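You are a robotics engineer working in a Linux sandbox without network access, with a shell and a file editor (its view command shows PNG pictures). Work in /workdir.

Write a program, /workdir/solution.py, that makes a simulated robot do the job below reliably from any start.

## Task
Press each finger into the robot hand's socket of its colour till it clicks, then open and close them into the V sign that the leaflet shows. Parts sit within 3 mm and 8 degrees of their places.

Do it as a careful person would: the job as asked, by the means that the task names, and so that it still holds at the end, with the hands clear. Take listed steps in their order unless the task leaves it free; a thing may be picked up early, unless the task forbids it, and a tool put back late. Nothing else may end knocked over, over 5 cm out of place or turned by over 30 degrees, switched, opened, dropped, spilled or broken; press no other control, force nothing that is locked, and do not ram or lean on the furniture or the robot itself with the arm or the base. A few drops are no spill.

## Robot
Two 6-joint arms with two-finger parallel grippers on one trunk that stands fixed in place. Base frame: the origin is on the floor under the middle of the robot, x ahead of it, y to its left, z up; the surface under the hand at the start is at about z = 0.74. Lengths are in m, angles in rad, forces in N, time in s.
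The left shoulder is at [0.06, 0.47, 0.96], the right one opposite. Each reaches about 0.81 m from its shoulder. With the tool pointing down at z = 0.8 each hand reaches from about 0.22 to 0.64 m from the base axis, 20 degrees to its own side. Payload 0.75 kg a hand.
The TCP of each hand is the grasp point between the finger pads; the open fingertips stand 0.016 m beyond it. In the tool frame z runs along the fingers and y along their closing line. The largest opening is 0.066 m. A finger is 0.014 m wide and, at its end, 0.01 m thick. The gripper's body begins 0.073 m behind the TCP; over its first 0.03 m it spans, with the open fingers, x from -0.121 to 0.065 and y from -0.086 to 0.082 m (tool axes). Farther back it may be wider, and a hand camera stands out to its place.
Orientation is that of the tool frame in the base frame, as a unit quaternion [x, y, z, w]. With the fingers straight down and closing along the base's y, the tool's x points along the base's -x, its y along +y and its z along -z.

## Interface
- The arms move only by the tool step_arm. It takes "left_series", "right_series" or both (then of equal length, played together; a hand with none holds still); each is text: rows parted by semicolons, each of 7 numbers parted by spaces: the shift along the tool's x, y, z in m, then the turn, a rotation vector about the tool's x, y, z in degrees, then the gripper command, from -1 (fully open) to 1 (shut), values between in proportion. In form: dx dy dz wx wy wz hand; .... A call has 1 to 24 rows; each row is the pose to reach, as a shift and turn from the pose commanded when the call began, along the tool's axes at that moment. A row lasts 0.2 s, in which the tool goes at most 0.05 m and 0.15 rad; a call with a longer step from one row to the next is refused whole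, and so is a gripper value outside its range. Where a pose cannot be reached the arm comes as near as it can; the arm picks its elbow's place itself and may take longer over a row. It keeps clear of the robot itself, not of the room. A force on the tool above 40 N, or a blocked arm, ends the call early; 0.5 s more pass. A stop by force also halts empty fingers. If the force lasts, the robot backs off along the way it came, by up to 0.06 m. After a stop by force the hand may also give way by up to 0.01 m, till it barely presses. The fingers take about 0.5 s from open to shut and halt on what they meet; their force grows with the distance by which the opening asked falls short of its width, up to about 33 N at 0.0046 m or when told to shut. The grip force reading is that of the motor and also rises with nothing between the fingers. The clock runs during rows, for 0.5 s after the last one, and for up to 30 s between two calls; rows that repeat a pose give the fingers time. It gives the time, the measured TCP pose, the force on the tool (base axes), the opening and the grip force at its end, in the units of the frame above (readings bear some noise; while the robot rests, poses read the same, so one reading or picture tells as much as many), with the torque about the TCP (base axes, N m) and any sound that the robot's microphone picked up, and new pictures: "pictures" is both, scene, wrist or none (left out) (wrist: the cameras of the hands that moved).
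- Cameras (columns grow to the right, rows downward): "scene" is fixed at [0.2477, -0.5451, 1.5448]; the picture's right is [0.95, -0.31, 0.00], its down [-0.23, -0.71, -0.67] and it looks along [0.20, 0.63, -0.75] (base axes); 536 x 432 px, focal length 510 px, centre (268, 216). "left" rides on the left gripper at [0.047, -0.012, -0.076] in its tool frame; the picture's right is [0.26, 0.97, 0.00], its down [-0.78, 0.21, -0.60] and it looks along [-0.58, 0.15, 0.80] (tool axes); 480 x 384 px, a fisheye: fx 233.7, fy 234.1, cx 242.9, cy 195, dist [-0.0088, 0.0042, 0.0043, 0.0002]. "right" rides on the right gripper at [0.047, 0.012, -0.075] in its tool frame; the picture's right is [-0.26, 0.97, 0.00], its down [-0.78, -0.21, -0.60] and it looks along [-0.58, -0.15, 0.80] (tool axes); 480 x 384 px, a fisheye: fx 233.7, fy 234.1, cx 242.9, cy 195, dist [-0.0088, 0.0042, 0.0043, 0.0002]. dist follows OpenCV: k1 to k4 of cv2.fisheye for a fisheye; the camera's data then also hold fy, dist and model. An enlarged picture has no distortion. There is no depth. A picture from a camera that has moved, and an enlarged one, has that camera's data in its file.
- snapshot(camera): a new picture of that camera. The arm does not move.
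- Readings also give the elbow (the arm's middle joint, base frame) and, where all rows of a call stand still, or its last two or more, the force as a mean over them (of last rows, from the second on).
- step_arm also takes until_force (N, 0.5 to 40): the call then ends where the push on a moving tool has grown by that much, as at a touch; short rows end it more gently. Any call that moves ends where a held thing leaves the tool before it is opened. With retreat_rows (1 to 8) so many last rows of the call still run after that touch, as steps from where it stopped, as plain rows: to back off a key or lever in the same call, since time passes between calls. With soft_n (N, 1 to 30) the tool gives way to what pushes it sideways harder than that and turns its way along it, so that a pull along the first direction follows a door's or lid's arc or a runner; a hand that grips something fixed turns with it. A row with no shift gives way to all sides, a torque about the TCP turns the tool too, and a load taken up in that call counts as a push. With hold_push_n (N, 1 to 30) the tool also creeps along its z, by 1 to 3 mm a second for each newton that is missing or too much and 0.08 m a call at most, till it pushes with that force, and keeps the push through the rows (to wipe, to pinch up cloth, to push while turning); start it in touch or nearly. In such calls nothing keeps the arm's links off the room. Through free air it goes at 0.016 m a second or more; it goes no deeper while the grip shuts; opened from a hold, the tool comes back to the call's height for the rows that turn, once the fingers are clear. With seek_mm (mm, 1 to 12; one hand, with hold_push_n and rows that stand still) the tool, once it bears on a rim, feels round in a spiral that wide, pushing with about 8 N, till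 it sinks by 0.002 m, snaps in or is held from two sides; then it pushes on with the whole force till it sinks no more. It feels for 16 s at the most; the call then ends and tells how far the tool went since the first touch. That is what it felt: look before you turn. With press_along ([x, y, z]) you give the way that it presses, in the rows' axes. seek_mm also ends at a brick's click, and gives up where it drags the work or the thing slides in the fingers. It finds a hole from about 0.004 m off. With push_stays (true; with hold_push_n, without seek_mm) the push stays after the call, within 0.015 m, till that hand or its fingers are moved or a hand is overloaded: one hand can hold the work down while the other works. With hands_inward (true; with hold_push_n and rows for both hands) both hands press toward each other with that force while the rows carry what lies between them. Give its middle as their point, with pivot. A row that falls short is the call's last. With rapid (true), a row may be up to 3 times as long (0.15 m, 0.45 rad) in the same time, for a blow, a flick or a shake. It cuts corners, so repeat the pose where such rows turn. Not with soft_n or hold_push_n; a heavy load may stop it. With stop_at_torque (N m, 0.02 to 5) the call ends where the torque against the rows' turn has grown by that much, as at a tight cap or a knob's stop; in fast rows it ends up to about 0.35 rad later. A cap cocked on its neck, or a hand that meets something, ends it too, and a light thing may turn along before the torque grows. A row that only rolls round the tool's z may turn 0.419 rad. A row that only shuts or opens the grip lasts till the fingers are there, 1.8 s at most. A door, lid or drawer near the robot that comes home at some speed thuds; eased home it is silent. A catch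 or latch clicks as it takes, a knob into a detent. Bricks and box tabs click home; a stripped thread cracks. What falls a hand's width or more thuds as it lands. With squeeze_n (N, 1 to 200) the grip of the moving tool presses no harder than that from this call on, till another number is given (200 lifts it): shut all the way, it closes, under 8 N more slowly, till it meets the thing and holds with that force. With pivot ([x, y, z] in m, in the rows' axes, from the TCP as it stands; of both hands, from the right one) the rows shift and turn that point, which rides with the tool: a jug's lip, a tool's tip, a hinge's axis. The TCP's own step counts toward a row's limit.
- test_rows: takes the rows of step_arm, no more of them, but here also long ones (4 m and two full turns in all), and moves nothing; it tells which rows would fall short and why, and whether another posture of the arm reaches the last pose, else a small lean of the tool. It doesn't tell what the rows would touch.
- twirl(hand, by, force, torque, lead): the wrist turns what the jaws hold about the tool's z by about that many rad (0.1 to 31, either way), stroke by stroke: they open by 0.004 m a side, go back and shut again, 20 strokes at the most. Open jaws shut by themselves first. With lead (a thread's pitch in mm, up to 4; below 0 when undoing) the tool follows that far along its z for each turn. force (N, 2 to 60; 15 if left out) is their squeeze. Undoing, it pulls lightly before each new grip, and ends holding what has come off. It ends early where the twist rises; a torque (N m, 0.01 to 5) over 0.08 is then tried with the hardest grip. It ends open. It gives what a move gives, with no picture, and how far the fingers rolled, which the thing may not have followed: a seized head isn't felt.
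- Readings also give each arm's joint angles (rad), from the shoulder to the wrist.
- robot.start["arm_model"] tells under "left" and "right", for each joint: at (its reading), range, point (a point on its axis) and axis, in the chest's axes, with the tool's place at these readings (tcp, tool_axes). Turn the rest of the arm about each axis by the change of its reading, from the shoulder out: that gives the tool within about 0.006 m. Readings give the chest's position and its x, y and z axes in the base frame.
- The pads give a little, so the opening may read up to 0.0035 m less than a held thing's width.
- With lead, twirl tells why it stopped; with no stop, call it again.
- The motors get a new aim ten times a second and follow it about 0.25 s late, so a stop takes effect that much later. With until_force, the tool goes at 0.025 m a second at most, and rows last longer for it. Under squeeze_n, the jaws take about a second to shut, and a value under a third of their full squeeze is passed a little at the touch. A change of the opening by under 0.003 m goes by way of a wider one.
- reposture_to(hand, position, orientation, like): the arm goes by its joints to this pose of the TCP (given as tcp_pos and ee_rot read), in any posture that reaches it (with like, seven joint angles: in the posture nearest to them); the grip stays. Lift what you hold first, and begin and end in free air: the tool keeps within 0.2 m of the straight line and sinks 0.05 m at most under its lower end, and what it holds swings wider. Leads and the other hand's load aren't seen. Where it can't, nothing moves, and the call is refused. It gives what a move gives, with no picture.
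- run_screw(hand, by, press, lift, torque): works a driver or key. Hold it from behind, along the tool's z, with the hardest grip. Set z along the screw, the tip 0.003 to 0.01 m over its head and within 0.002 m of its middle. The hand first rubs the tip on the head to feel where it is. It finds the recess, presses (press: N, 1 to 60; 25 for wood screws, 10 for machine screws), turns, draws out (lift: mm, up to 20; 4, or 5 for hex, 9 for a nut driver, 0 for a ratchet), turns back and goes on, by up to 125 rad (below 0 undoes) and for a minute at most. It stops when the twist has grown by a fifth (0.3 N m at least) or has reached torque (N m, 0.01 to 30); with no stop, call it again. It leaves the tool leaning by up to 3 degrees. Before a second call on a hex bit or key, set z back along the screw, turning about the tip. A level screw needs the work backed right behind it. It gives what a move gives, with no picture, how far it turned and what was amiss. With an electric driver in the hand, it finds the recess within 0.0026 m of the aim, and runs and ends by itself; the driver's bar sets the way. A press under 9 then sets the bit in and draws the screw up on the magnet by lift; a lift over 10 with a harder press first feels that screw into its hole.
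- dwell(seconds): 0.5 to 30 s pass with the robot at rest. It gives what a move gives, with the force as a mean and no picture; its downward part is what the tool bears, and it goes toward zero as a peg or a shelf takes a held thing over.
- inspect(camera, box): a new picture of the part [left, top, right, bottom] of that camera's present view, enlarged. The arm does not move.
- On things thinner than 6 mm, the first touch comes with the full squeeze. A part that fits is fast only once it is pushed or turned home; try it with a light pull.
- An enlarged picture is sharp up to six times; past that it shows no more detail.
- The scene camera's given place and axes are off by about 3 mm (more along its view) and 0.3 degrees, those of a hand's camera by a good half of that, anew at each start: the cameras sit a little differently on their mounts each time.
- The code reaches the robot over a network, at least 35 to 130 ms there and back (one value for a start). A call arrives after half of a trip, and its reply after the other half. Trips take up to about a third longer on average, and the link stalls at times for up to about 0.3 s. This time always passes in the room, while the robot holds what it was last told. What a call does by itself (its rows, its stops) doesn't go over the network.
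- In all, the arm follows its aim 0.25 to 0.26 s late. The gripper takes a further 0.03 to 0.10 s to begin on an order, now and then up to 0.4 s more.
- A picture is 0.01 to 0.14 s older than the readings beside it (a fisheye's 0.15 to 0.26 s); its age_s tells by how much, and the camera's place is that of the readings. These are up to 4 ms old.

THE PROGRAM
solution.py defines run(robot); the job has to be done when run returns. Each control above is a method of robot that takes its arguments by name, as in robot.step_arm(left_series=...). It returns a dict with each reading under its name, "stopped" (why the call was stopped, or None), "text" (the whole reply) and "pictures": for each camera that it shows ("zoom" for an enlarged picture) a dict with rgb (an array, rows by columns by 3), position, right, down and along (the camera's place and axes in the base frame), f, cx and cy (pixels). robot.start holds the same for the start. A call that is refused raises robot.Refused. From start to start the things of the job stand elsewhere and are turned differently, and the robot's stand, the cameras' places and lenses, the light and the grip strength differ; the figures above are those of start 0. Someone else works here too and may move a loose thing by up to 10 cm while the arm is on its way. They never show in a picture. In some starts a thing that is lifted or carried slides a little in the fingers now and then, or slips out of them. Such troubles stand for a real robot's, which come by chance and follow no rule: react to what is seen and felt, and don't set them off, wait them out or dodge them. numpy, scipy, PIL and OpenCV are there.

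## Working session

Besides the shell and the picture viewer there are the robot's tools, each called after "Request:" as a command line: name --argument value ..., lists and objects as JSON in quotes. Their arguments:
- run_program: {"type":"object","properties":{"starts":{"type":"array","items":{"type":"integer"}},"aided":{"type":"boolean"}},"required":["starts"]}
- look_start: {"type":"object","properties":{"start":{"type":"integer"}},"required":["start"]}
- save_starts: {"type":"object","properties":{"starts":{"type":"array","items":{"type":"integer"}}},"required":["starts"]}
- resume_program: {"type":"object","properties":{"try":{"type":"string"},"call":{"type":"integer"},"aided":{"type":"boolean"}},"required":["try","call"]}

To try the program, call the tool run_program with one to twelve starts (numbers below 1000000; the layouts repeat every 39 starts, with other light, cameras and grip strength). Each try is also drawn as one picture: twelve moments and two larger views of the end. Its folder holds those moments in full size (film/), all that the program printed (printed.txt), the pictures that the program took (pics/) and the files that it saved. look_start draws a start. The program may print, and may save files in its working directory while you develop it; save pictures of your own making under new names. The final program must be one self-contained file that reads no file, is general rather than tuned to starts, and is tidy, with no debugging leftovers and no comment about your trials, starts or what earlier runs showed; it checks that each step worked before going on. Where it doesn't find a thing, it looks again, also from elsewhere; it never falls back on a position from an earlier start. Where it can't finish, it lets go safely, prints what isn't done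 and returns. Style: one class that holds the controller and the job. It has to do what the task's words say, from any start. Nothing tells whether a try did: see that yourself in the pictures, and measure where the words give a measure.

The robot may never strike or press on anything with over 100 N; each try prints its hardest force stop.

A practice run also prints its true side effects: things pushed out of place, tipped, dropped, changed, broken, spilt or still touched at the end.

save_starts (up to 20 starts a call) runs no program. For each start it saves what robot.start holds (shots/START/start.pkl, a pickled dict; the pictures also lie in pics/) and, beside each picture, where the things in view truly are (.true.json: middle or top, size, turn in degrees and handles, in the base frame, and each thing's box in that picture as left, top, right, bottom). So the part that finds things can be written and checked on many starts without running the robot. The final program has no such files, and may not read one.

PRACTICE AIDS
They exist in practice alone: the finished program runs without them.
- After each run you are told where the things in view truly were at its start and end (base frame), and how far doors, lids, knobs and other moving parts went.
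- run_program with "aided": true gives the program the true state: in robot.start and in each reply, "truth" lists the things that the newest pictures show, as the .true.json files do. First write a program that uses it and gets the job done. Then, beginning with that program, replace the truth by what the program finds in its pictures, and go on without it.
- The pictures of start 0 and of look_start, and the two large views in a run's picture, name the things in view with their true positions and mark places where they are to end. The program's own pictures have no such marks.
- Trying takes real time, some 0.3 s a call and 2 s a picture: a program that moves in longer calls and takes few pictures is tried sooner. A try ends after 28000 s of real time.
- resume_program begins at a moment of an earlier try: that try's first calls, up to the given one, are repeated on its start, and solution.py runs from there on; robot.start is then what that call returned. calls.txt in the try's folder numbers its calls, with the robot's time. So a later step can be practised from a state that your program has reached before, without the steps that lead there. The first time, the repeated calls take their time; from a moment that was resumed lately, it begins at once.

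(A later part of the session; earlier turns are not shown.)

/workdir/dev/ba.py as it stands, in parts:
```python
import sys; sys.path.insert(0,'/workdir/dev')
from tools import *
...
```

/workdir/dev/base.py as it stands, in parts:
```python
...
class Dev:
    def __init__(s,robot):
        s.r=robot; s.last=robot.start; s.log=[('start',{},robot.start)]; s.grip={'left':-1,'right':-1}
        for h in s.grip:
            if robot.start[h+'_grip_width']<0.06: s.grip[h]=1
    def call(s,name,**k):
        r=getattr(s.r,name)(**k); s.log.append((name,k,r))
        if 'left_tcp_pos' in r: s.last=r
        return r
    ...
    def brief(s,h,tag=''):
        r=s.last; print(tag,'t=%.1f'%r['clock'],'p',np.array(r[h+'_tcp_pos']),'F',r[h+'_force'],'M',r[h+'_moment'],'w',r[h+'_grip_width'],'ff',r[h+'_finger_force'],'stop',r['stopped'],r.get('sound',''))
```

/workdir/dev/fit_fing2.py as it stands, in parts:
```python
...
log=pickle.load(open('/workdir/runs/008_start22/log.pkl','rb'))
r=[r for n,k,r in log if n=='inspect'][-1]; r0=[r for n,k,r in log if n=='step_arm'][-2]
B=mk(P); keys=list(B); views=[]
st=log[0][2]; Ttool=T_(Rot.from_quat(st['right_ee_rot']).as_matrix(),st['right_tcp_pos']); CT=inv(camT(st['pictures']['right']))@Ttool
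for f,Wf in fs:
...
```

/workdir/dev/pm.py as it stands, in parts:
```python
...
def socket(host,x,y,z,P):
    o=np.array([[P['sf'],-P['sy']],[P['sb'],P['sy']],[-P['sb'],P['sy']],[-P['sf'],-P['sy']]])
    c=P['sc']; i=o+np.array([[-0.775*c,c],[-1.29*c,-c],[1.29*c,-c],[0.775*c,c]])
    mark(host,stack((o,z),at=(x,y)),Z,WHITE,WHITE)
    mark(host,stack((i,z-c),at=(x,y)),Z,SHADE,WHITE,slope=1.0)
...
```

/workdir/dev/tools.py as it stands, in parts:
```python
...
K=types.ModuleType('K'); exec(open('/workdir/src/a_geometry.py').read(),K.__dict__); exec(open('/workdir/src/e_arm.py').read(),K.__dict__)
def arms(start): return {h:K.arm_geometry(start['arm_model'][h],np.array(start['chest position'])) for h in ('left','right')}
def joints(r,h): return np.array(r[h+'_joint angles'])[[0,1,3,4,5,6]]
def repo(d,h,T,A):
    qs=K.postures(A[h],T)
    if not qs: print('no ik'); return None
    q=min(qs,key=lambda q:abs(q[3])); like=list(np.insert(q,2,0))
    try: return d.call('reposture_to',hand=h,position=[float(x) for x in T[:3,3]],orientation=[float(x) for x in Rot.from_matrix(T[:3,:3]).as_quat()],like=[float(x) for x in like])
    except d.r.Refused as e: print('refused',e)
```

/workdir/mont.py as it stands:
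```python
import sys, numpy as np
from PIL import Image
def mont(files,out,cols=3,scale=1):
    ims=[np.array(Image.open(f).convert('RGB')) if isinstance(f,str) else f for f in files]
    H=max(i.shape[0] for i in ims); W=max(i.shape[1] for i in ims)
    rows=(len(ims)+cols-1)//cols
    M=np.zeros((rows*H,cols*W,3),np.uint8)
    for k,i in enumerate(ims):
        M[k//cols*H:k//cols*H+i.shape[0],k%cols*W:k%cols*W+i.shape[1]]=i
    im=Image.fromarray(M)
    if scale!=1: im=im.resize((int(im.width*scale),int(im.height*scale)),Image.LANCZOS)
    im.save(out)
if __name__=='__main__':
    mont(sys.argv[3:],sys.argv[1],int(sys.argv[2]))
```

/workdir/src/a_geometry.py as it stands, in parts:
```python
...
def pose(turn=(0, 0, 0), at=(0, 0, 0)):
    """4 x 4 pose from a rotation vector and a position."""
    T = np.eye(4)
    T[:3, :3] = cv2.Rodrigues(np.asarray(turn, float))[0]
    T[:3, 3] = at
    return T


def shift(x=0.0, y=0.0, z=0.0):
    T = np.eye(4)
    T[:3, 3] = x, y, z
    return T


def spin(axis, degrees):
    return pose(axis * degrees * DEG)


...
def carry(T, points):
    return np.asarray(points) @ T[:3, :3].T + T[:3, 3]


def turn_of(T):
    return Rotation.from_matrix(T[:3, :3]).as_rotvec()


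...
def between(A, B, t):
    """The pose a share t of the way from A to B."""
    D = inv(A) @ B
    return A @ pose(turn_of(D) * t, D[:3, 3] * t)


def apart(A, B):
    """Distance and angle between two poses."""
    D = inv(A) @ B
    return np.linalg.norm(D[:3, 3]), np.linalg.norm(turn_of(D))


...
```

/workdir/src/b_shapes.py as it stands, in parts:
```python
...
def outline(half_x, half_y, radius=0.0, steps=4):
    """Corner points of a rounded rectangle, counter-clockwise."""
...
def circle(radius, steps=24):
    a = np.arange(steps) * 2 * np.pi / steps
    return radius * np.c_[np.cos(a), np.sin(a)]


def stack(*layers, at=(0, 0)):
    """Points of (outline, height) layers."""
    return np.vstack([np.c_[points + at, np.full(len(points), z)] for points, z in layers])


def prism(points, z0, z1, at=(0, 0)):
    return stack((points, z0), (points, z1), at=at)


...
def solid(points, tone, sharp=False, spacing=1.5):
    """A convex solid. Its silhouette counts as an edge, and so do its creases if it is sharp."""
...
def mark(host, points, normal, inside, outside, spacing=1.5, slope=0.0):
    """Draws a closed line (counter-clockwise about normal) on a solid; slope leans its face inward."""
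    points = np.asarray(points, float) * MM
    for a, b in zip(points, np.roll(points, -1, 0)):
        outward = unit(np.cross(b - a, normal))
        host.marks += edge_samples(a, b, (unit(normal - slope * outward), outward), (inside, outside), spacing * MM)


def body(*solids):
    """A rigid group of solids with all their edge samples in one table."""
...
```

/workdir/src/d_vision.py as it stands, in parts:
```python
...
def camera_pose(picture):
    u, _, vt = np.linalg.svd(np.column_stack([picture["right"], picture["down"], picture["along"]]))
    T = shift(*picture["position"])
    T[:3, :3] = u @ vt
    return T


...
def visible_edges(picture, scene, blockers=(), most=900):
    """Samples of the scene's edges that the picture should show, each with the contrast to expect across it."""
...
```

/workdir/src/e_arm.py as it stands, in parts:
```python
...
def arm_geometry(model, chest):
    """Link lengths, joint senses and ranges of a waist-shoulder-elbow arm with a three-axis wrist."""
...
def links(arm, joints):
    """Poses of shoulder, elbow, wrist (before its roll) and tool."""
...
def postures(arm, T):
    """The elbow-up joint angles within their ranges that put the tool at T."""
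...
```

```bash
cd /workdir && cat > src/c_models.py <<'EOF'


# ---------------------------------------------------------------- the parts
# The hand's frame sits on the middle of its top face, with the palm toward -y. A finger's frame sits under its
# collar and is turned like the hand once it is in its socket. The holder's frame sits on the thumb's slot.

def finger_shape(tone, slot, socket, hinge, lengths):
    """A finger: a base with peg and collar, then one segment for each length, each on a hinge about its x."""
    hinge = shift(z=18 * MM) @ hinge
    section, arc = outline(8.8, 8.3, 4.7), np.radians(np.arange(0, 181, 20))
    cheek = np.vstack([8.2 * np.c_[np.cos(arc), np.sin(arc)], [[-8.2, -10], [8.2, -10]]])

    def cheeks(T):
        return [solid(carry(T, prism(cheek, 4.8 * s, 9.2 * s)[:, [2, 0, 1]] * MM) / MM, WHITE, True) for s in (1, -1)]

    def shaft(end):
        return [solid(prism(circle(7, 16), -4.6, 4.6)[:, [2, 0, 1]], WHITE), solid(prism(outline(4.6, 6), 0, 11), WHITE),
                solid(prism(section, 11, end), WHITE)]

    peg = prism(np.array([[3.4, -4.5], [5.8, 4.5], [-5.8, 4.5], [-3.4, -4.5]]), -14, 0)
    bodies = [body(solid(prism(outline(9.15, 8.9), 0, 8.7), tone), solid(peg, tone), *cheeks(hinge))]
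    bodies += [body(*shaft(length - 10), *cheeks(shift(z=length * MM))) for length in lengths[:-1]]
    end = lengths[-1]
    dome = [(section * scale, end - drop) for scale, drop in ((1, 17), (1, 9.9), (0.94, 5.8), (0.78, 2.3), (0.54, 0))]
    bodies.append(body(*shaft(end - 17), solid(stack(*dome), tone)))
    return SimpleNamespace(tone=tone, slot=shift(slot * MM), socket=shift(*np.array(socket) * MM), hinge=hinge,
                           lengths=np.array(lengths) * MM, bodies=bodies)


FINGERS = {"blue": finger_shape(BLUE, -92, (-36, 0, 0), spin(Y, -8), (34.3, 35)),
           "red": finger_shape(RED, -46, (36, 0, 0), spin(Y, 12), (39.1, 43.2)),
           "orange": finger_shape(ORANGE, 0, (64, -24, -62), spin(Z, -90), (59.2,)),
           "green": finger_shape(GREEN, 46, (-12, 0, 0), spin(Y, -7), (40.2, 42.1)),
           "yellow": finger_shape(YELLOW, 92, (12, 0, 0), spin(Y, -7), (45.1, 44.5))}


def segments(name, T, bends):
    """Poses of a finger's base and segments, for its hinges' angles in degrees."""
    shape = FINGERS[name]
    poses, joint = [T], T @ shape.hinge
    for length, bend in zip(shape.lengths, bends):
        poses.append(joint @ spin(X, bend))
        joint = poses[-1] @ shift(z=length)
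    return poses


def hand_shape():
    bar = solid(prism(outline(50, 13, 4), -16, 0), WHITE, True, 2)
    block = solid(prism(outline(13, 13, 4), -78, -62, at=(64, -24)), WHITE, True, 2)
    rim = np.array([[4.6, -6], [7.7, 6], [-7.7, 6], [-4.6, -6]])
    hole = np.array([[3.7, -4.8], [6.2, 4.8], [-6.2, 4.8], [-3.7, -4.8]])
    for name, finger in FINGERS.items():
        host, (x, y, z) = block if name == "orange" else bar, finger.socket[:3, 3] / MM
        mark(host, stack((rim, z), at=(x, y)), Z, WHITE, WHITE)
        mark(host, stack((hole, z - 1.0), at=(x, y)), Z, SHADE, WHITE, slope=1.0)
        mark(host, prism(circle(5.2, 16), y - 13.3, 0, at=(x, z - 7.7))[:16, [0, 2, 1]], -Y, finger.tone, WHITE)
    palm = stack(*[(outline(half, 13, 3, 2), z) for half, z in ((50, -16), (49, -48), (24, -86))])
    strut = prism(np.array([[20, -13], [44, 8], [76, -14], [76, -35], [54, -36]]), -85, -78)
    column = stack((circle(28, 32), -98), (circle(30, 32), -100), (circle(33.5, 32), -135))
    plate = stack((outline(76, 68, 12), -156), (outline(76, 68, 12), -148), (outline(68, 59, 1, 2), -140))
    return body(bar, block, *[solid(points, tone, spacing=4) for points, tone in (
        (palm, WHITE), (prism(outline(20.6, 16.8, 3, 2), -98, -86), WHITE), (strut, WHITE), (column, BLACK),
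        (prism(circle(36, 32), -140, -135), BLACK), (plate, WHITE))])


HAND = hand_shape()
HOLDER = body(solid(prism(outline(114.6, 24.6), -36, 0, at=(0, 8)), BLACK, spacing=3))
JAW = body(solid([[s * x, y, z] for s in (1, -1) for x, y, z in (
    (6, 0, 16), (6, 3, 16), (27, 5, -42), (27, 27, -42), (27, 5, -75), (27, 27, -75))], BLACK))


def jaws(T, opening):
    return [(JAW, T @ spin(Z, turn) @ shift(y=opening / 2)) for turn in (0, 180)]
EOF
cat > dev/lib.py <<'EOF'
import glob as _g, os as _os
_src=''.join(open(f).read() for f in sorted(_g.glob('/workdir/src/[a-e]*.py')))
exec(compile(_src,'LIB','exec'))
import sys, pickle; sys.path.insert(0,'/workdir'); sys.path.insert(0,'/workdir/dev')
from mont import mont
np.set_printoptions(precision=4, suppress=True, linewidth=170)
def overlay(pic,scene,blockers=(),scale=1.5):
    e=visible_edges(pic,scene,blockers,most=3000); im=cv2.resize(pic['rgb'],None,fx=scale,fy=scale,interpolation=cv2.INTER_CUBIC)
    for p,n,c,r in zip(e.pixel,e.normal,e.channel,e.rise):
        q=(p+0.5)*scale-0.5; t=np.array([n[1],-n[0]])*1.5
        col=(0,255,255) if c!=WHITE else ((255,0,255) if r==0 else (0,255,0))
        cv2.line(im,tuple(np.round((q-t)*16).astype(int)),tuple(np.round((q+t)*16).astype(int)),col,1,cv2.LINE_AA,4)
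    return im
def pr(T): return '(%s mm, %s deg)'%(np.round(T[:3,3]*1000,1),np.round(np.degrees(turn_of(T)),1))
EOF
cat > dev/ctl.py <<'EOF'
from lib import *
DOWN=spin(Y,180)
def play(arm,q):
    wrist=links(arm,q)[2][:3,3]-arm.shoulder
    lo=-np.array([2,7+72*np.hypot(*wrist[:2]),11,1,4,1.5]); hi=np.array([2,0,1,1,1.5,1.5])
    s=arm.sense; return lo*1e-3,hi*1e-3
class Ctl:
    def __init__(s,robot):
        s.r=robot; s.now=robot.start; s.log=[('start',{},robot.start)]
        s.arm={h:arm_geometry(robot.start['arm_model'][h],np.array(robot.start['chest position'])) for h in('left','right')}
        s.lead={h:np.zeros(6) for h in s.arm}; s.grip={h:(-1 if robot.start[h+'_grip_width']>0.06 else 1) for h in s.arm}; s.n=0
    def q(s,h): return np.array(s.now[h+'_joint angles'])[s.arm[h].real]
    def tool(s,h): return links(s.arm[h],s.q(h))[-1]
    def call(s,name,**k):
        old={h:s.q(h) for h in s.arm}
        r=getattr(s.r,name)(**k); s.log.append((name,k,r))
        if 'left_tcp_pos' in r:
            s.now=r
            for h in s.arm: s.lead[h]-=s.q(h)-old[h]
        return r
    def save(s): pickle.dump(s.log,open('log.pkl','wb'))
    def ik(s,h,T,near):
        qs=postures(s.arm[h],T); return min(qs,key=lambda q:abs(q-near).sum()) if qs else None
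    def line(s,h,T,step=0.02,astep=0.1):
        A=s.tool(h); d,a=apart(A,T); n=int(max(1,np.ceil(max(d/step,a/astep)))); q=s.q(h); path=[]
        for i in range(1,n+1):
            q=s.ik(h,between(A,T,i/n),q); assert q is not None,'no ik'; path.append(q)
        return path
    def follow(s,h,path,hold=1,free=True,**k):
        arm=s.arm[h]
        while path:
            part,path=path[:22],path[22:]
            q=s.q(h); lead=s.lead[h]; aim0=q+lead; T0=inv(links(arm,aim0)[-1]); rows=[]
            if free:
                lead=np.clip(lead,*play(arm,q)); aim0=q+lead; T0=inv(links(arm,aim0)[-1])
            for p in part:
                lo,hi=play(arm,p); lead=np.clip(lead+(p-q)*8,lo,hi) if free else lead; q=p
                D=T0@links(arm,p+lead)[-1]; rows.append(np.r_[D[:3,3],turn_of(D)/DEG,s.grip[h]])
            rows+=rows[-1:]*(0 if path else hold)
            s.lead[h]=q+lead-s.q(h)
            r=s.call('step_arm',**{h+'_series':'; '.join(' '.join('%.5f'%x for x in r) for r in rows)},**k)
            if r['stopped']: print('STOP',r['stopped']); break
        return r
    def go(s,h,T,n=1,tol=0.0008,**k):
        step=k.pop('step',0.02)
        for i in range(n):
            r=s.follow(h,s.line(h,T,step),**k); e=inv(T)@s.tool(h)
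            if r['stopped'] or np.linalg.norm(e[:3,3])<tol: break
        return e
    def rel(s,h,v,n=1,hold=0,**k):
        "plain rows, shift v in base axes"
        T0=links(s.arm[h],s.q(h)+s.lead[h])[-1]; d=T0[:3,:3].T@np.array(v,float)
        s.lead[h]=s.ik(h,shift(*v)@T0,s.q(h))-s.q(h)
        rows=[np.r_[d*i/n,0,0,0,s.grip[h]] for i in list(range(1,n+1))+[n]*hold]
        if 'press_along' in k: k['press_along']=[float(x) for x in T0[:3,:3].T@k['press_along']]
        return s.call('step_arm',**{h+'_series':'; '.join(' '.join('%.5f'%x for x in r) for r in rows)},**k)
    def jaw(s,h,w,**k):
        s.grip[h]=float(np.clip(1-w/0.033,-1,1)); return s.rel(h,[0,0,0],hold=1,**k)
    def repo(s,h,T,q=None):
        if q is None: q=min(postures(s.arm[h],T),key=lambda q:abs(q[3]))
        q0=s.q(h)
        r=s.call('reposture_to',hand=h,position=[float(x) for x in T[:3,3]],orientation=[float(x) for x in Rotation.from_matrix(T[:3,:3]).as_quat()],like=[float(x) for x in np.insert(q,2,0)])
        s.lead[h]=q-s.q(h); return r
    def thing(s,name):
        for _,_,r in s.log[::-1]:
            for t in r.get('truth',[]):
                if t['name']==name: return t
    def pic(s,h,box=(115,15,365,265)):
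        p=s.call('inspect',camera=h,box=[float(b) for b in box])['pictures']['zoom']; return p
    def see(s,h,items,span=0,pic=None,tag='',others=()):
        """items: list of dict(T, name or body, bends, spread(6), bs(bend spread), at=centre of rotation (local)); updates T, bends"""
        pic=pic or s.pic(h); C=inv(camera_pose(pic)); sp=[]
        for it in items:
            it['i']=len(sp); sp+=list(it['spread'])+[it.get('bs',3)]*len(it.get('bends',()))
        def state(it,x):
            i=it['i']; c=np.array(it.get('at',(0,0,0)),float)
            T=it['T']@shift(*c)@pose(x[i:i+3]*DEG,x[i+3:i+6]*MM)@shift(*-c)
            return T,np.array(it.get('bends',()))+x[i+6:i+6+len(it.get('bends',()))]
        def build(x):
            out=[]
            for it in items:
                T,b=state(it,x)
                if 'name' in it: out+=list(zip(FINGERS[it['name']].bodies,segments(it['name'],C@T,b)))
                else: out.append((it['body'],C@T))
                for n,rel,b in it.get('with',()): out+=list(zip(FINGERS[n].bodies,segments(n,C@T@rel,b)))
            return out
        bl=jaws(C@s.tool(h),s.now[h+'_grip_width'])+[(b,C@T) for b,T in others]
        r=fit([(pic,build,bl)],sp,span=span)
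        if span: r=fit([(pic,build,bl)],sp,start=r.x)
        s.n+=1; cv2.imwrite('ov%02d.png'%s.n,overlay(pic,build(r.x),bl)[...,::-1])
        print('see',s.n,tag,'share %.2f'%r.share,'x',r.x.round(1),'err',r.error.round(1))
        new=[state(it,r.x) for it in items]
        for it,(T,b) in zip(items,new):
            it['T']=T
            if 'bends' in it: it['bends']=b
        return r
    def brief(s,h,tag=''):
        r=s.now; print(tag,'t=%.1f'%r['clock'],'p',np.array(r[h+'_tcp_pos']),'F',r[h+'_force'],'w',r[h+'_grip_width'],'ff',r[h+'_finger_force'],'stop',r['stopped'],[l for l in r['text'].split('\n') if not l.startswith(('left_','right_','clock','chest','truth'))])
EOF
cat > solution.py <<'EOF'
import sys; sys.path.insert(0,'/workdir/dev')
from ctl import *
def run(robot):
    d=Ctl(robot)
    try: exp(d)
    finally: d.save()
BEND=dict(blue=(85,85),red=(0,0),orange=(0,),green=(0,0),yellow=(85,85))
def exp(d):
    h='right'; t=d.thing('printed thumb'); R=shift(*t['centre'][:2],0.776)@spin(Z,t['yaw'])
    t=d.thing('printed robot hand'); H=shift(*t['centre'][:2],0.896)@spin(Z,t['yaw'])
    d.repo('left',shift(0.3,0.45,1.1)@DOWN)
    n='yellow'; S=FINGERS[n]
    lean=lambda n: spin(X,3*(BEND[n][0]>0))
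    G=S.hinge@spin(X,0)@shift(z=0.008)@spin(Z,-90)@DOWN
    print(postures(d.arm[h],R@S.slot@G),postures(d.arm[h],H@S.socket@G))
    rack=dict(T=R,body=HOLDER,spread=[3,3,3,8,8,8],at=S.slot[:3,3]+[0,0,.03],**{'with':[(m,FINGERS[m].slot@lean(m),BEND[m]) for m in FINGERS]})
    d.repo(h,R@S.slot@G@shift(z=-0.14)); d.jaw(h,0.036)
    for back,span in ((0.06,50),(0.03,16)):
        print(pr(d.go(h,rack['T']@S.slot@G@shift(z=-back),2))); d.see(h,[rack],span)
    print(pr(d.go(h,rack['T']@S.slot@lean(n)@G,3))); d.see(h,[rack],10)
    d.jaw(h,0); d.brief(h,'shut')
    F=dict(T=rack['T']@S.slot@lean(n),name=n,bends=BEND[n],spread=[4,4,4,3,3,3],at=(0,0,.02))
    d.see(h,[F],10); held=inv(d.tool(h))@F['T']; print('held',pr(inv(G)),pr(held))
    for i in range(3): print(pr(d.go(h,shift(z=0.008)@d.tool(h),step=0.004))); d.brief(h)
    d.go(h,shift(z=0.2)@d.tool(h))
    F['T']=d.tool(h)@held; d.see(h,[F],10); held=inv(d.tool(h))@F['T']; print('held',pr(held))
    d.repo(h,H@S.socket@shift(z=0.09)@inv(held))
    hand=dict(T=H,body=HAND,spread=[3,3,3,8,8,8],at=S.socket[:3,3])
    fb=lambda: list(zip(S.bodies,segments(n,d.tool(h)@held,F['bends'])))
    d.go(h,H@S.socket@shift(z=0.05)@inv(held)); d.see(h,[hand],50,others=fb())
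    hand['spread']=[1,1,1,3,3,3]; F['spread']=[1,1,1,1,1,1]
    def both(tag):
        nonlocal held
        F['T']=d.tool(h)@held; d.see(h,[hand,F]); held=inv(d.tool(h))@F['T']; print(tag,'in socket',pr(inv(hand['T']@S.socket)@F['T']),'held',pr(held))
    for z in (0.028,0.018,0.017):
        print(pr(d.go(h,hand['T']@S.socket@shift(z=z)@inv(held),3))); both(z)
    for z in (0.012,0.008,0.004,0.0):
        print(pr(d.go(h,hand['T']@S.socket@shift(z=z)@inv(held),1,step=0.002))); d.brief(h); both(z)
    for i in range(8):
        r=d.rel(h,[0,0,-0.003],hold=2); d.brief(h); 
        if i%2: both(i)
        if 'click' in r['text'] or r['stopped']: break
    both('end'); print(d.snap if 0 else '')
    d.jaw(h,0.03); d.brief(h); d.go(h,d.tool(h)@shift(z=-0.04)); d.see(h,[hand,F],16);print('in socket',pr(inv(hand['T']@S.socket)@F['T']))
EOF
python3 -c "import solution"
```

```text
(no output)
```

Request:
run_program --starts '[4]' --aided true

```text
start 4: the program ran to its end; ended at 65 s after 58 calls; force stops 1, the hardest at 40 N; side effects: none; picture: runs/011_start4/film.png
truly, at the start (base frame, m): printed robot hand middle [0.308, -0.009, 0.818], turned 90.0 degrees; printed index finger middle [0.488, -0.155, 0.78], turned -104.0 degrees; printed long finger middle [0.453, -0.288, 0.78], turned -104.0 degrees; printed ring finger middle [0.465, -0.244, 0.78], turned -104.0 degrees; printed little finger middle [0.498, -0.11, 0.78], turned -104.0 degrees; printed thumb middle [0.476, -0.199, 0.78], turned -104.0 degrees; yellow plug middle [0.331, 0.177, 0.746], turned 180.0 degrees; little finger tip middle [0.463, -0.102, 0.782], turned to 85.0 degrees (shut 0.0, open 95.0); little finger link middle [0.481, -0.105, 0.795], turned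 to 85.0 degrees (shut 0.0, open 95.0); blue plug middle [0.376, 0.202, 0.746], turned 180.0 degrees; index finger tip middle [0.485, -0.166, 0.85], turned to 0.0 degrees (shut 0.0, open 95.0); green plug middle [0.241, 0.185, 0.746], turned 180.0 degrees; red plug middle [0.286, 0.212, 0.746], turned 180.0 degrees; index finger link middle [0.487, -0.159, 0.814], turned to 0.0 degrees (shut 0.0, open 95.0); ring finger tip middle [0.467, -0.237, 0.852], turned to 0.0 degrees (shut 0.0, open 95.0); thumb tip middle [0.476, -0.199, 0.82], turned to 0.0 degrees (shut 0.0, open 95.0)
truly, at the end (base frame, m): printed robot hand middle [0.308, -0.008, 0.818], turned 90.0 degrees; printed index finger middle [0.491, -0.151, 0.78], turned -104.0 degrees; printed long finger middle [0.308, 0.002, 0.9], turned 92.0 degrees; printed ring finger middle [0.47, -0.24, 0.78], turned -104.0 degrees; printed little finger middle [0.502, -0.106, 0.78], turned -104.0 degrees; printed thumb middle [0.481, -0.196, 0.78], turned -104.0 degrees; long finger link middle [0.33, 0.003, 0.917], turned to 83.6 degrees (shut 0.0, open 95.0); long finger tip middle [0.356, 0.005, 0.901], turned to 85.0 degrees (shut 0.0, open 95.0); little finger tip middle [0.466, -0.099, 0.782], turned to 85.0 degrees (shut 0.0, open 95.0); little finger link middle [0.485, -0.102, 0.795], turned to 85.1 degrees (shut 0.0, open 95.0); index finger tip middle [0.489, -0.163, 0.85], turned to 0.0 degrees (shut 0.0, open 95.0); index finger link middle [0.49, -0.155, 0.814], turned to 0.0 degrees (shut 0.0, open 95.0); yellow plug middle [0.331, 0.177, 0.746], turned 180.0 degrees; thumb tip middle [0.481, -0.196, 0.82], turned to 0.0 degrees (shut 0.0, open 95.0); green plug middle [0.241, 0.185, 0.746], turned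 180.0 degrees; ring finger tip middle [0.47, -0.233, 0.851], turned to 5.2 degrees (shut 0.0, open 95.0)
truly, parts that move: little finger tip turns from 0 (shut) to 95 (open) degrees: 85 at the start, 85 to 85 on the way, 85 at the end; little finger link turns from 0 (shut) to 95 (open) degrees: 85 at the start, 85 to 85.1 on the way, 85.1 at the end; index finger tip turns from 0 (shut) to 95 (open) degrees: 0 at the start, 0 to 0 on the way, 0 at the end; index finger link turns from 0 (shut) to 95 (open) degrees: 0 at the start, 0 to 0 on the way, 0 at the end; ring finger tip turns from 0 (shut) to 95 (open) degrees: 0 at the start, 0 to 5.2 on the way, 5.2 at the end; thumb tip turns from 0 (shut) to 95 (open) degrees: 0 at the start, 0 to 0 on the way, 0 at the end; ring finger link turns from 0 (shut) to 95 (open) degrees: 0 at the start, 0 to 0 on the way, 0 at the end; long finger link turns from 0 (shut) to 95 (open) degrees: 85 at the start, 83.5 to 86.3 on the way, 83.6 at the end
 ff 32.5 stop None ["right joints allow a turn about the tool's z of: [2.094, -4.014]", 'stops so far: 1, the hardest at 40 N']
see 15  share 0.78 x [-0.   0.1  0.   0.  -0.2  0.1 -0.   0.3  0.4 -0.2  0.3 -0.  -0.7  0. ] err [0.1 0.2 0.2 0.4 0.3 0.7 0.9 0.9 0.7 0.3 0.4 0.9 1.6 3. ]
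3 in socket ([ 0.3 -0.4  0.6] mm, [-0.4 -0.6  1. ] deg) held ([-6.8 -2.2 38.2] mm, [-126.5 -125.3  -10.2] deg)
 t=56.7 p [0.3005 0.0019 0.9376] F [1.7, 1.8, 20.4] w 0.0175 ff 33.1 stop None ["right joints allow a turn about the tool's z of: [2.094, -4.014]", 'stops so far: 1, the hardest at 40 N']
 t=57.9 p [0.3008 0.0022 0.9366] F [-0.6, 0.0, 22.5] w 0.0175 ff 33.0 stop None ["right joints allow a turn about the tool's z of: [2.094, -4.014]", 'stops so far: 1, the hardest at 40 N']
see 16  share 0.78 x [ 0.  -0.  -0.  -0.1  0.1 -0.2 -0.   0.2  0.3 -0.2 -0.   0.1  0.1 -0. ] err [0.1 0.2 0.2 0.4 0.3 0.7 0.9 0.9 0.6 0.3 0.4 0.9 2.  3. ]
5 in socket ([ 0.3 -0.8 -0.5] mm, [-0.7 -0.7  1.5] deg) held ([-6.9 -2.4 38.1] mm, [-126.8 -124.8  -10.4] deg)
 t=59.8 p [0.3008 0.0022 0.9363] F [0.4, -0.9, 25.3] w 0.0175 ff 32.5 stop None ["right joints allow a turn about the tool's z of: [2.094, -4.014]", 'stops so far: 1, the hardest at 40 N']
 t=61.0 p [0.3011 0.0022 0.9358] F [-0.1, -2.5, 27.9] w 0.0175 ff 32.7 stop None ["right joints allow a turn about the tool's z of: [2.094, -4.014]", 'stops so far: 1, the hardest at 40 N']
see 17  share 0.76 x [-0.   0.  -0.   0.  -0.1  0.  -0.   0.1  0.  -0.2 -0.4  0.2  0.  -0. ] err [0.2 0.2 0.2 0.4 0.3 0.8 1.  0.9 0.7 0.3 0.6 0.9 2.3 3. ]
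7 in socket ([ 0.4 -0.8 -1.3] mm, [-0.8 -0.9  1.5] deg) held ([-7.3 -2.7 37.9] mm, [-126.7 -124.8  -10.5] deg)
see 18  share 0.77 x [ 0.   0.  -0.   0.  -0.   0.  -0.   0.1  0.  -0.  -0.1  0.1  0.  -0. ] err [0.2 0.2 0.2 0.4 0.3 0.8 1.  0.9 0.7 0.3 0.5 0.9 2.2 3. ]
end in socket ([ 0.3 -0.9 -1.3] mm, [-0.8 -0.9  1.5] deg) held ([-7.4 -2.7 37.8] mm, [-126.7 -124.7  -10.6] deg)

 t=63.9 p [0.3009 0.0017 0.9361] F [2.1, 1.9, 0.1] w 0.0306 ff 0.1 stop None ["right hand out of reach, approached as far as the arm can: row 1 (row 1: the arm can't take that pose from this posture; short by 0.0 m and 0.052 rad)", "right joints allow a turn about the tool's z of: [2.094, -4.014]", 'stops so far: 1, the hardest at 40 N']
see 19  share 0.78 x [-0.   0.1 -0.  -0.4  0.4  0.3 -0.   0.1  0.2 -0.1  0.1  0.1 -0.3  0. ] err [0.1 0.2 0.3 0.2 0.3 0.7 1.  0.9 0.6 0.3 0.6 0.9 2.5 3. ]
in socket ([ 0.5 -1.2 -1.6] mm, [-0.8 -0.8  1.8] deg)
```

```bash
cd /workdir && cut -c1-260 runs/011_start4/printed.txt | sed 's/"right joints allow[^"]*",//' | head -60; python3 mont.py tmp/m.png 3 runs/011_start4/ov0{1,3,4,5,6,9}.png
```

```text
[array([ 0.4765,  0.565 ,  1.6546, -0.1086,  1.0055, -2.3587]), array([ 0.4765,  0.565 ,  1.6546,  3.033 , -1.0055,  0.7829])] [array([1.065 , 0.5927, 1.1638, 0.0617, 1.2786, 1.0504])]
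([ 0.5 -1.4 -0.4] mm, [0.2 0.2 0. ] deg)
see 1  share 0.63 x [-0.4  1.3  1.4 -3.5 -1.3  0.7] err [0.4 0.4 0.2 0.2 0.3 0.6]
([-0.4  2.7  2.6] mm, [-0.2 -0.2 -0.1] deg)
see 2  share 0.62 x [ 3.5 -0.1 -0.3  1.  -1.2  0.5] err [0.4 0.4 0.2 0.3 0.4 0.6]
([ 5.8 -3.1 -9.3] mm, [1.3 1.5 1. ] deg)
see 3  share 0.78 x [ 0.4 -0.4  0.2 -0.2  0.  -0.6] err [0.4 0.5 0.2 0.2 0.4 0.7]
shut t=18.1 p [ 0.457  -0.2809  0.8151] F [-1.3, -0.5, 7.4] w 0.0258 ff 6.0 stop stopped in row 1 (right hand): the force on the tool passed its limit at 40 N (the readings are from after the stop); the commanded pose is now the measured one ["right joints all
see 4  share 0.32 x [-1.3  0.7 -0.2 -1.9  0.7 -0.5  0.1 -0. ] err [1.8 2.7 0.9 0.5 1.2 2.  2.5 3. ]
held ([ 0.  -2.2 25.9] mm, [-123.7 -123.7   -7.6] deg) ([-7.2 -0.4 38.4] mm, [-126.5 -124.6   -9.3] deg)
([ 2.9 -1.5 -2.1] mm, [0.1 0.4 0.1] deg)
 t=20.1 p [ 0.4599 -0.2804  0.8256] F [-1.6, 0.7, -4.7] w 0.0173 ff 33.1 stop None [ 'stops so far: 1, the hardest at 40 N']
([ 3.  -1.5 -3.7] mm, [0.3 0.5 0.2] deg)
 t=21.5 p [ 0.4627 -0.279   0.8381] F [0.1, 0.1, -4.9] w 0.0173 ff 33.5 stop None [ 'stops so far: 1, the hardest at 40 N']
([ 1.3 -1.6 -4.8] mm, [0.7 0.3 0.2] deg)
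 t=22.7 p [ 0.464  -0.2773  0.8505] F [0.0, 0.0, -4.3] w 0.0173 ff 32.7 stop None [ 'stops so far: 1, the hardest at 40 N']
see 5  share 0.57 x [-0.7 -0.6 -1.5 -0.8 -0.2  0.3 -0.4  0. ] err [2.4 1.9 1.1 0.4 0.9 1.8 2.3 3. ]
held ([-7.6 -0.9 38. ] mm, [-125.6 -126.9   -9.5] deg)
see 6  share 0.85 x [ 0.4 -1.6  2.2  2.   3.2  2.8] err [0.2 0.2 0.3 0.3 0.3 0.9]
([-0.2  0.6  0.4] mm, [-0.1  0.3 -0. ] deg)
see 7  share 0.73 x [-0.  -0.  -0.1  0.1 -0.1 -0.   0.   0.  -0.   0.   0.1 -0.1  0.3  0. ] err [0.2 0.2 0.3 0.3 0.3 0.7 0.9 0.9 0.7 0.3 0.4 0.9 1.7 3. ]
0.028 in socket ([ 0.7  0.3 27.5] mm, [ 0.3 -0.1  0.1] deg) held ([-7.5 -0.9 38.1] mm, [-125.6 -127.    -9.4] deg)
([ 0.3  0.2 -0. ] mm, [ 0.1 -0.1 -0. ] deg)
see 8  share 0.75 x [ 0.  -0.  -0.  -0.3  0.1  0.3 -0.1  0.   0.  -0.4 -0.  -0.  -0.1  0. ] err [0.1 0.2 0.3 0.3 0.3 0.7 0.9 0.9 0.7 0.3 0.4 0.9 1.6 3. ]
0.018 in socket ([ 0.1  0.1 17.8] mm, [-0.2  0.1  0. ] deg) held ([-7.6 -1.3 38.1] mm, [-125.7 -126.9   -9.5] deg)
([ 0.2 -0.8 -1.4] mm, [ 0.   0.2 -0. ] deg)
see 9  share 0.75 x [-0.  -0.  -0.   0.  -0.   0.2  0.1 -0.   0.   0.2  0.2 -0.1  0.2  0. ] err [0.1 0.2 0.3 0.3 0.3 0.7 0.9 0.9 0.7 0.3 0.4 0.9 1.7 3. ]
0.017 in socket ([-0.8  0.5 18.1] mm, [0.3 0.  0. ] deg) held ([-7.3 -1.1 38.2] mm, [-125.7 -126.9   -9.4] deg)
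([ 1.2 -1.3  1.2] mm, [ 0.3 -0.  -0. ] deg)
 t=43.2 p [ 0.2993 -0.0004  0.9479] F [-3.2, -6.1, -2.4] w 0.0173 ff 33.0 stop None [ 'stops so far: 1, the hardest at 40 N']
see 10  share 0.73 x [ 0.   0.  -0.  -0.1  0.  -0.3 -0.1 -0.  -0.   0.1 -0.2 -0.   0.1  0. ] err [0.2 0.2 0.3 0.3 0.3 0.7 0.9 0.9 0.7 0.3 0.4 0.9 1.8 3. ]
0.012 in socket ([-1.2  0.9 11.1] mm, [-0.1  0.3  0.1] deg) held ([-7.5 -0.9 38.2] mm, [-125.7 -126.9   -9.5] deg)
([ 0.7 -0.8  0.2] mm, [ 0.3 -0.1 -0. ] deg)
 t=44.9 p [0.2993 0.0001 0.9451] F [1.7, 2.1, 2.9] w 0.0173 ff 33.3 stop None [ 'stops so far: 1, the hardest at 40 N']
see 11  share 0.74 x [-0.   0.   0.   0.1 -0.1 -0.2 -0.1 -0.  -0.   0.1 -0.1  0.  -0.1  0. ] err [0.2 0.2 0.3 0.3 0.3 0.7 0.9 0.9 0.7 0.3 0.4 0.9 1.8 3. ]
0.008 in socket ([-0.9  0.6  8. ] mm, [-0.2  0.3 -0. ] deg) held ([-7.7 -0.8 38.2] mm, [-125.7 -127.    -9.6] deg)
([ 0.2 -0.7 -0.1] mm, [-0.   0.2  0.2] deg)
 t=46.8 p [0.2999 0.0001 0.9407] F [0.5, 0.9, 1.3] w 0.0173 ff 33.4 stop None [ 'stops so far: 1, the hardest at 40 N']
see 12  share 0.74 x [ 0.  -0.  -0.  -0.3  0.2 -0.2  0.1  0.1  0.  -0.2  0.3 -0.1  0.1  0. ] err [0.2 0.2 0.3 0.4 0.3 0.8 0.9 0.9 0.7 0.3 0.4 0.9 1.5 3. ]
0.004 in socket ([-0.6  0.5  4. ] mm, [ 0.3  0.1 -0.1] deg) held ([-7.4 -1.  38.4] mm, [-125.7 -126.9   -9.5] deg)
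([-0.6  1.1 -0.5] mm, [-0.3  0.1  0. ] deg)
 t=48.8 p [0.3006 0.0019 0.9379] F [3.2, 5.0, 9.1] w 0.0175 ff 32.9 stop None [ 'heard: snap', 'stops so far: 1, the hardest at 40 N']
see 13  share 0.73 x [-0.   0.   0.1  0.  -0.1  0.2  0.   0.1  0.3 -0.5  0.1  0.  -0.  -0. ] err [0.2 0.2 0.2 0.4 0.3 0.8 0.9 1.  0.8 0.4 0.4 0.9 1.9 3. ]
0.0 in socket ([ 0.6 -0.4  0.4] mm, [ 0.2 -0.2  0.1] deg) held ([-7.2 -1.6 38.3] mm, [-125.9 -126.5   -9.6] deg)
 t=50.6 p [0.3006 0.002  0.9379] F [3.9, 6.7, 15.1] w 0.0175 ff 33.1 stop None [ 'stops so far: 1, the hardest at 40 N']
 t=51.8 p [0.3006 0.0019 0.9378] F [4.5, 5.7, 15.6] w 0.0175 ff 33.3 stop None [ 'stops so far: 1, the hardest at 40 N']
see 14  share 0.77 x [-0.  -0.   0.   0.3 -0.1  0.1 -0.   0.2  0.4 -0.2  0.   0.  -0.  -0. ] err [0.1 0.2 0.2 0.4 0.3 0.7 0.9 0.9 0.8 0.3 0.4 0.9 2.1 3. ]
1 in socket ([ 0.3 -0.6 -0.1] mm, [-0.1 -0.4  0.6] deg) held ([-7.2 -1.8 38.2] mm, [-126.2 -125.9   -9.9] deg)
 t=53.6 p [0.3006 0.0019 0.9377] F [3.2, 3.0, 17.7] w 0.0175 ff 33.4 stop None [ 'stops so far: 1, the hardest at 40 N']
 t=54.9 p [0.3006 0.0019 0.9376] F [2.0, 2.4, 20.0] w 0.0175 ff 32.5 stop None [ 'stops so far: 1, the hardest at 40 N']
see 15  share 0.78 x [-0.   0.1  0.   0.  -0.2  0.1 -0.   0.3  0.4 -0.2  0.3 -0.  -0.7  0. ] err [0.1 0.2 0.2 0.4 0.3 0.7 0.9 0.9 0.7 0.3 0.4 0.9 1.6 3. ]
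3 in socket ([ 0.3 -0.4  0.6] mm, [-0.4 -0.6  1. ] deg) held ([-6.8 -2.2 38.2] mm, [-126.5 -125.3  -10.2] deg)
 t=56.7 p [0.3005 0.0019 0.9376] F [1.7, 1.8, 20.4] w 0.0175 ff 33.1 stop None [ 'stops so far: 1, the hardest at 40 N']
 t=57.9 p [0.3008 0.0022 0.9366] F [-0.6, 0.0, 22.5] w 0.0175 ff 33.0 stop None [ 'stops so far: 1, the hardest at 40 N']
see 16  share 0.78 x [ 0.  -0.  -0.  -0.1  0.1 -0.2 -0.   0.2  0.3 -0.2 -0.   0.1  0.1 -0. ] err [0.1 0.2 0.2 0.4 0.3 0.7 0.9 0.9 0.6 0.3 0.4 0.9 2.  3. ]
5 in socket ([ 0.3 -0.8 -0.5] mm, [-0.7 -0.7  1.5] deg) held ([-6.9 -2.4 38.1] mm, [-126.8 -124.8  -10.4] deg)
 t=59.8 p [0.3008 0.0022 0.9363] F [0.4, -0.9, 25.3] w 0.0175 ff 32.5 stop None [ 'stops so far: 1, the hardest at 40 N']
 t=61.0 p [0.3011 0.0022 0.9358] F [-0.1, -2.5, 27.9] w 0.0175 ff 32.7 stop None [ 'stops so far: 1, the hardest at 40 N']
see 17  share 0.76 x [-0.   0.  -0.   0.  -0.1  0.  -0.   0.1  0.  -0.2 -0.4  0.2  0.  -0. ] err [0.2 0.2 0.2 0.4 0.3 0.8 1.  0.9 0.7 0.3 0.6 0.9 2.3 3. ]
7 in socket ([ 0.4 -0.8 -1.3] mm, [-0.8 -0.9  1.5] deg) held ([-7.3 -2.7 37.9] mm, [-126.7 -124.8  -10.5] deg)
```

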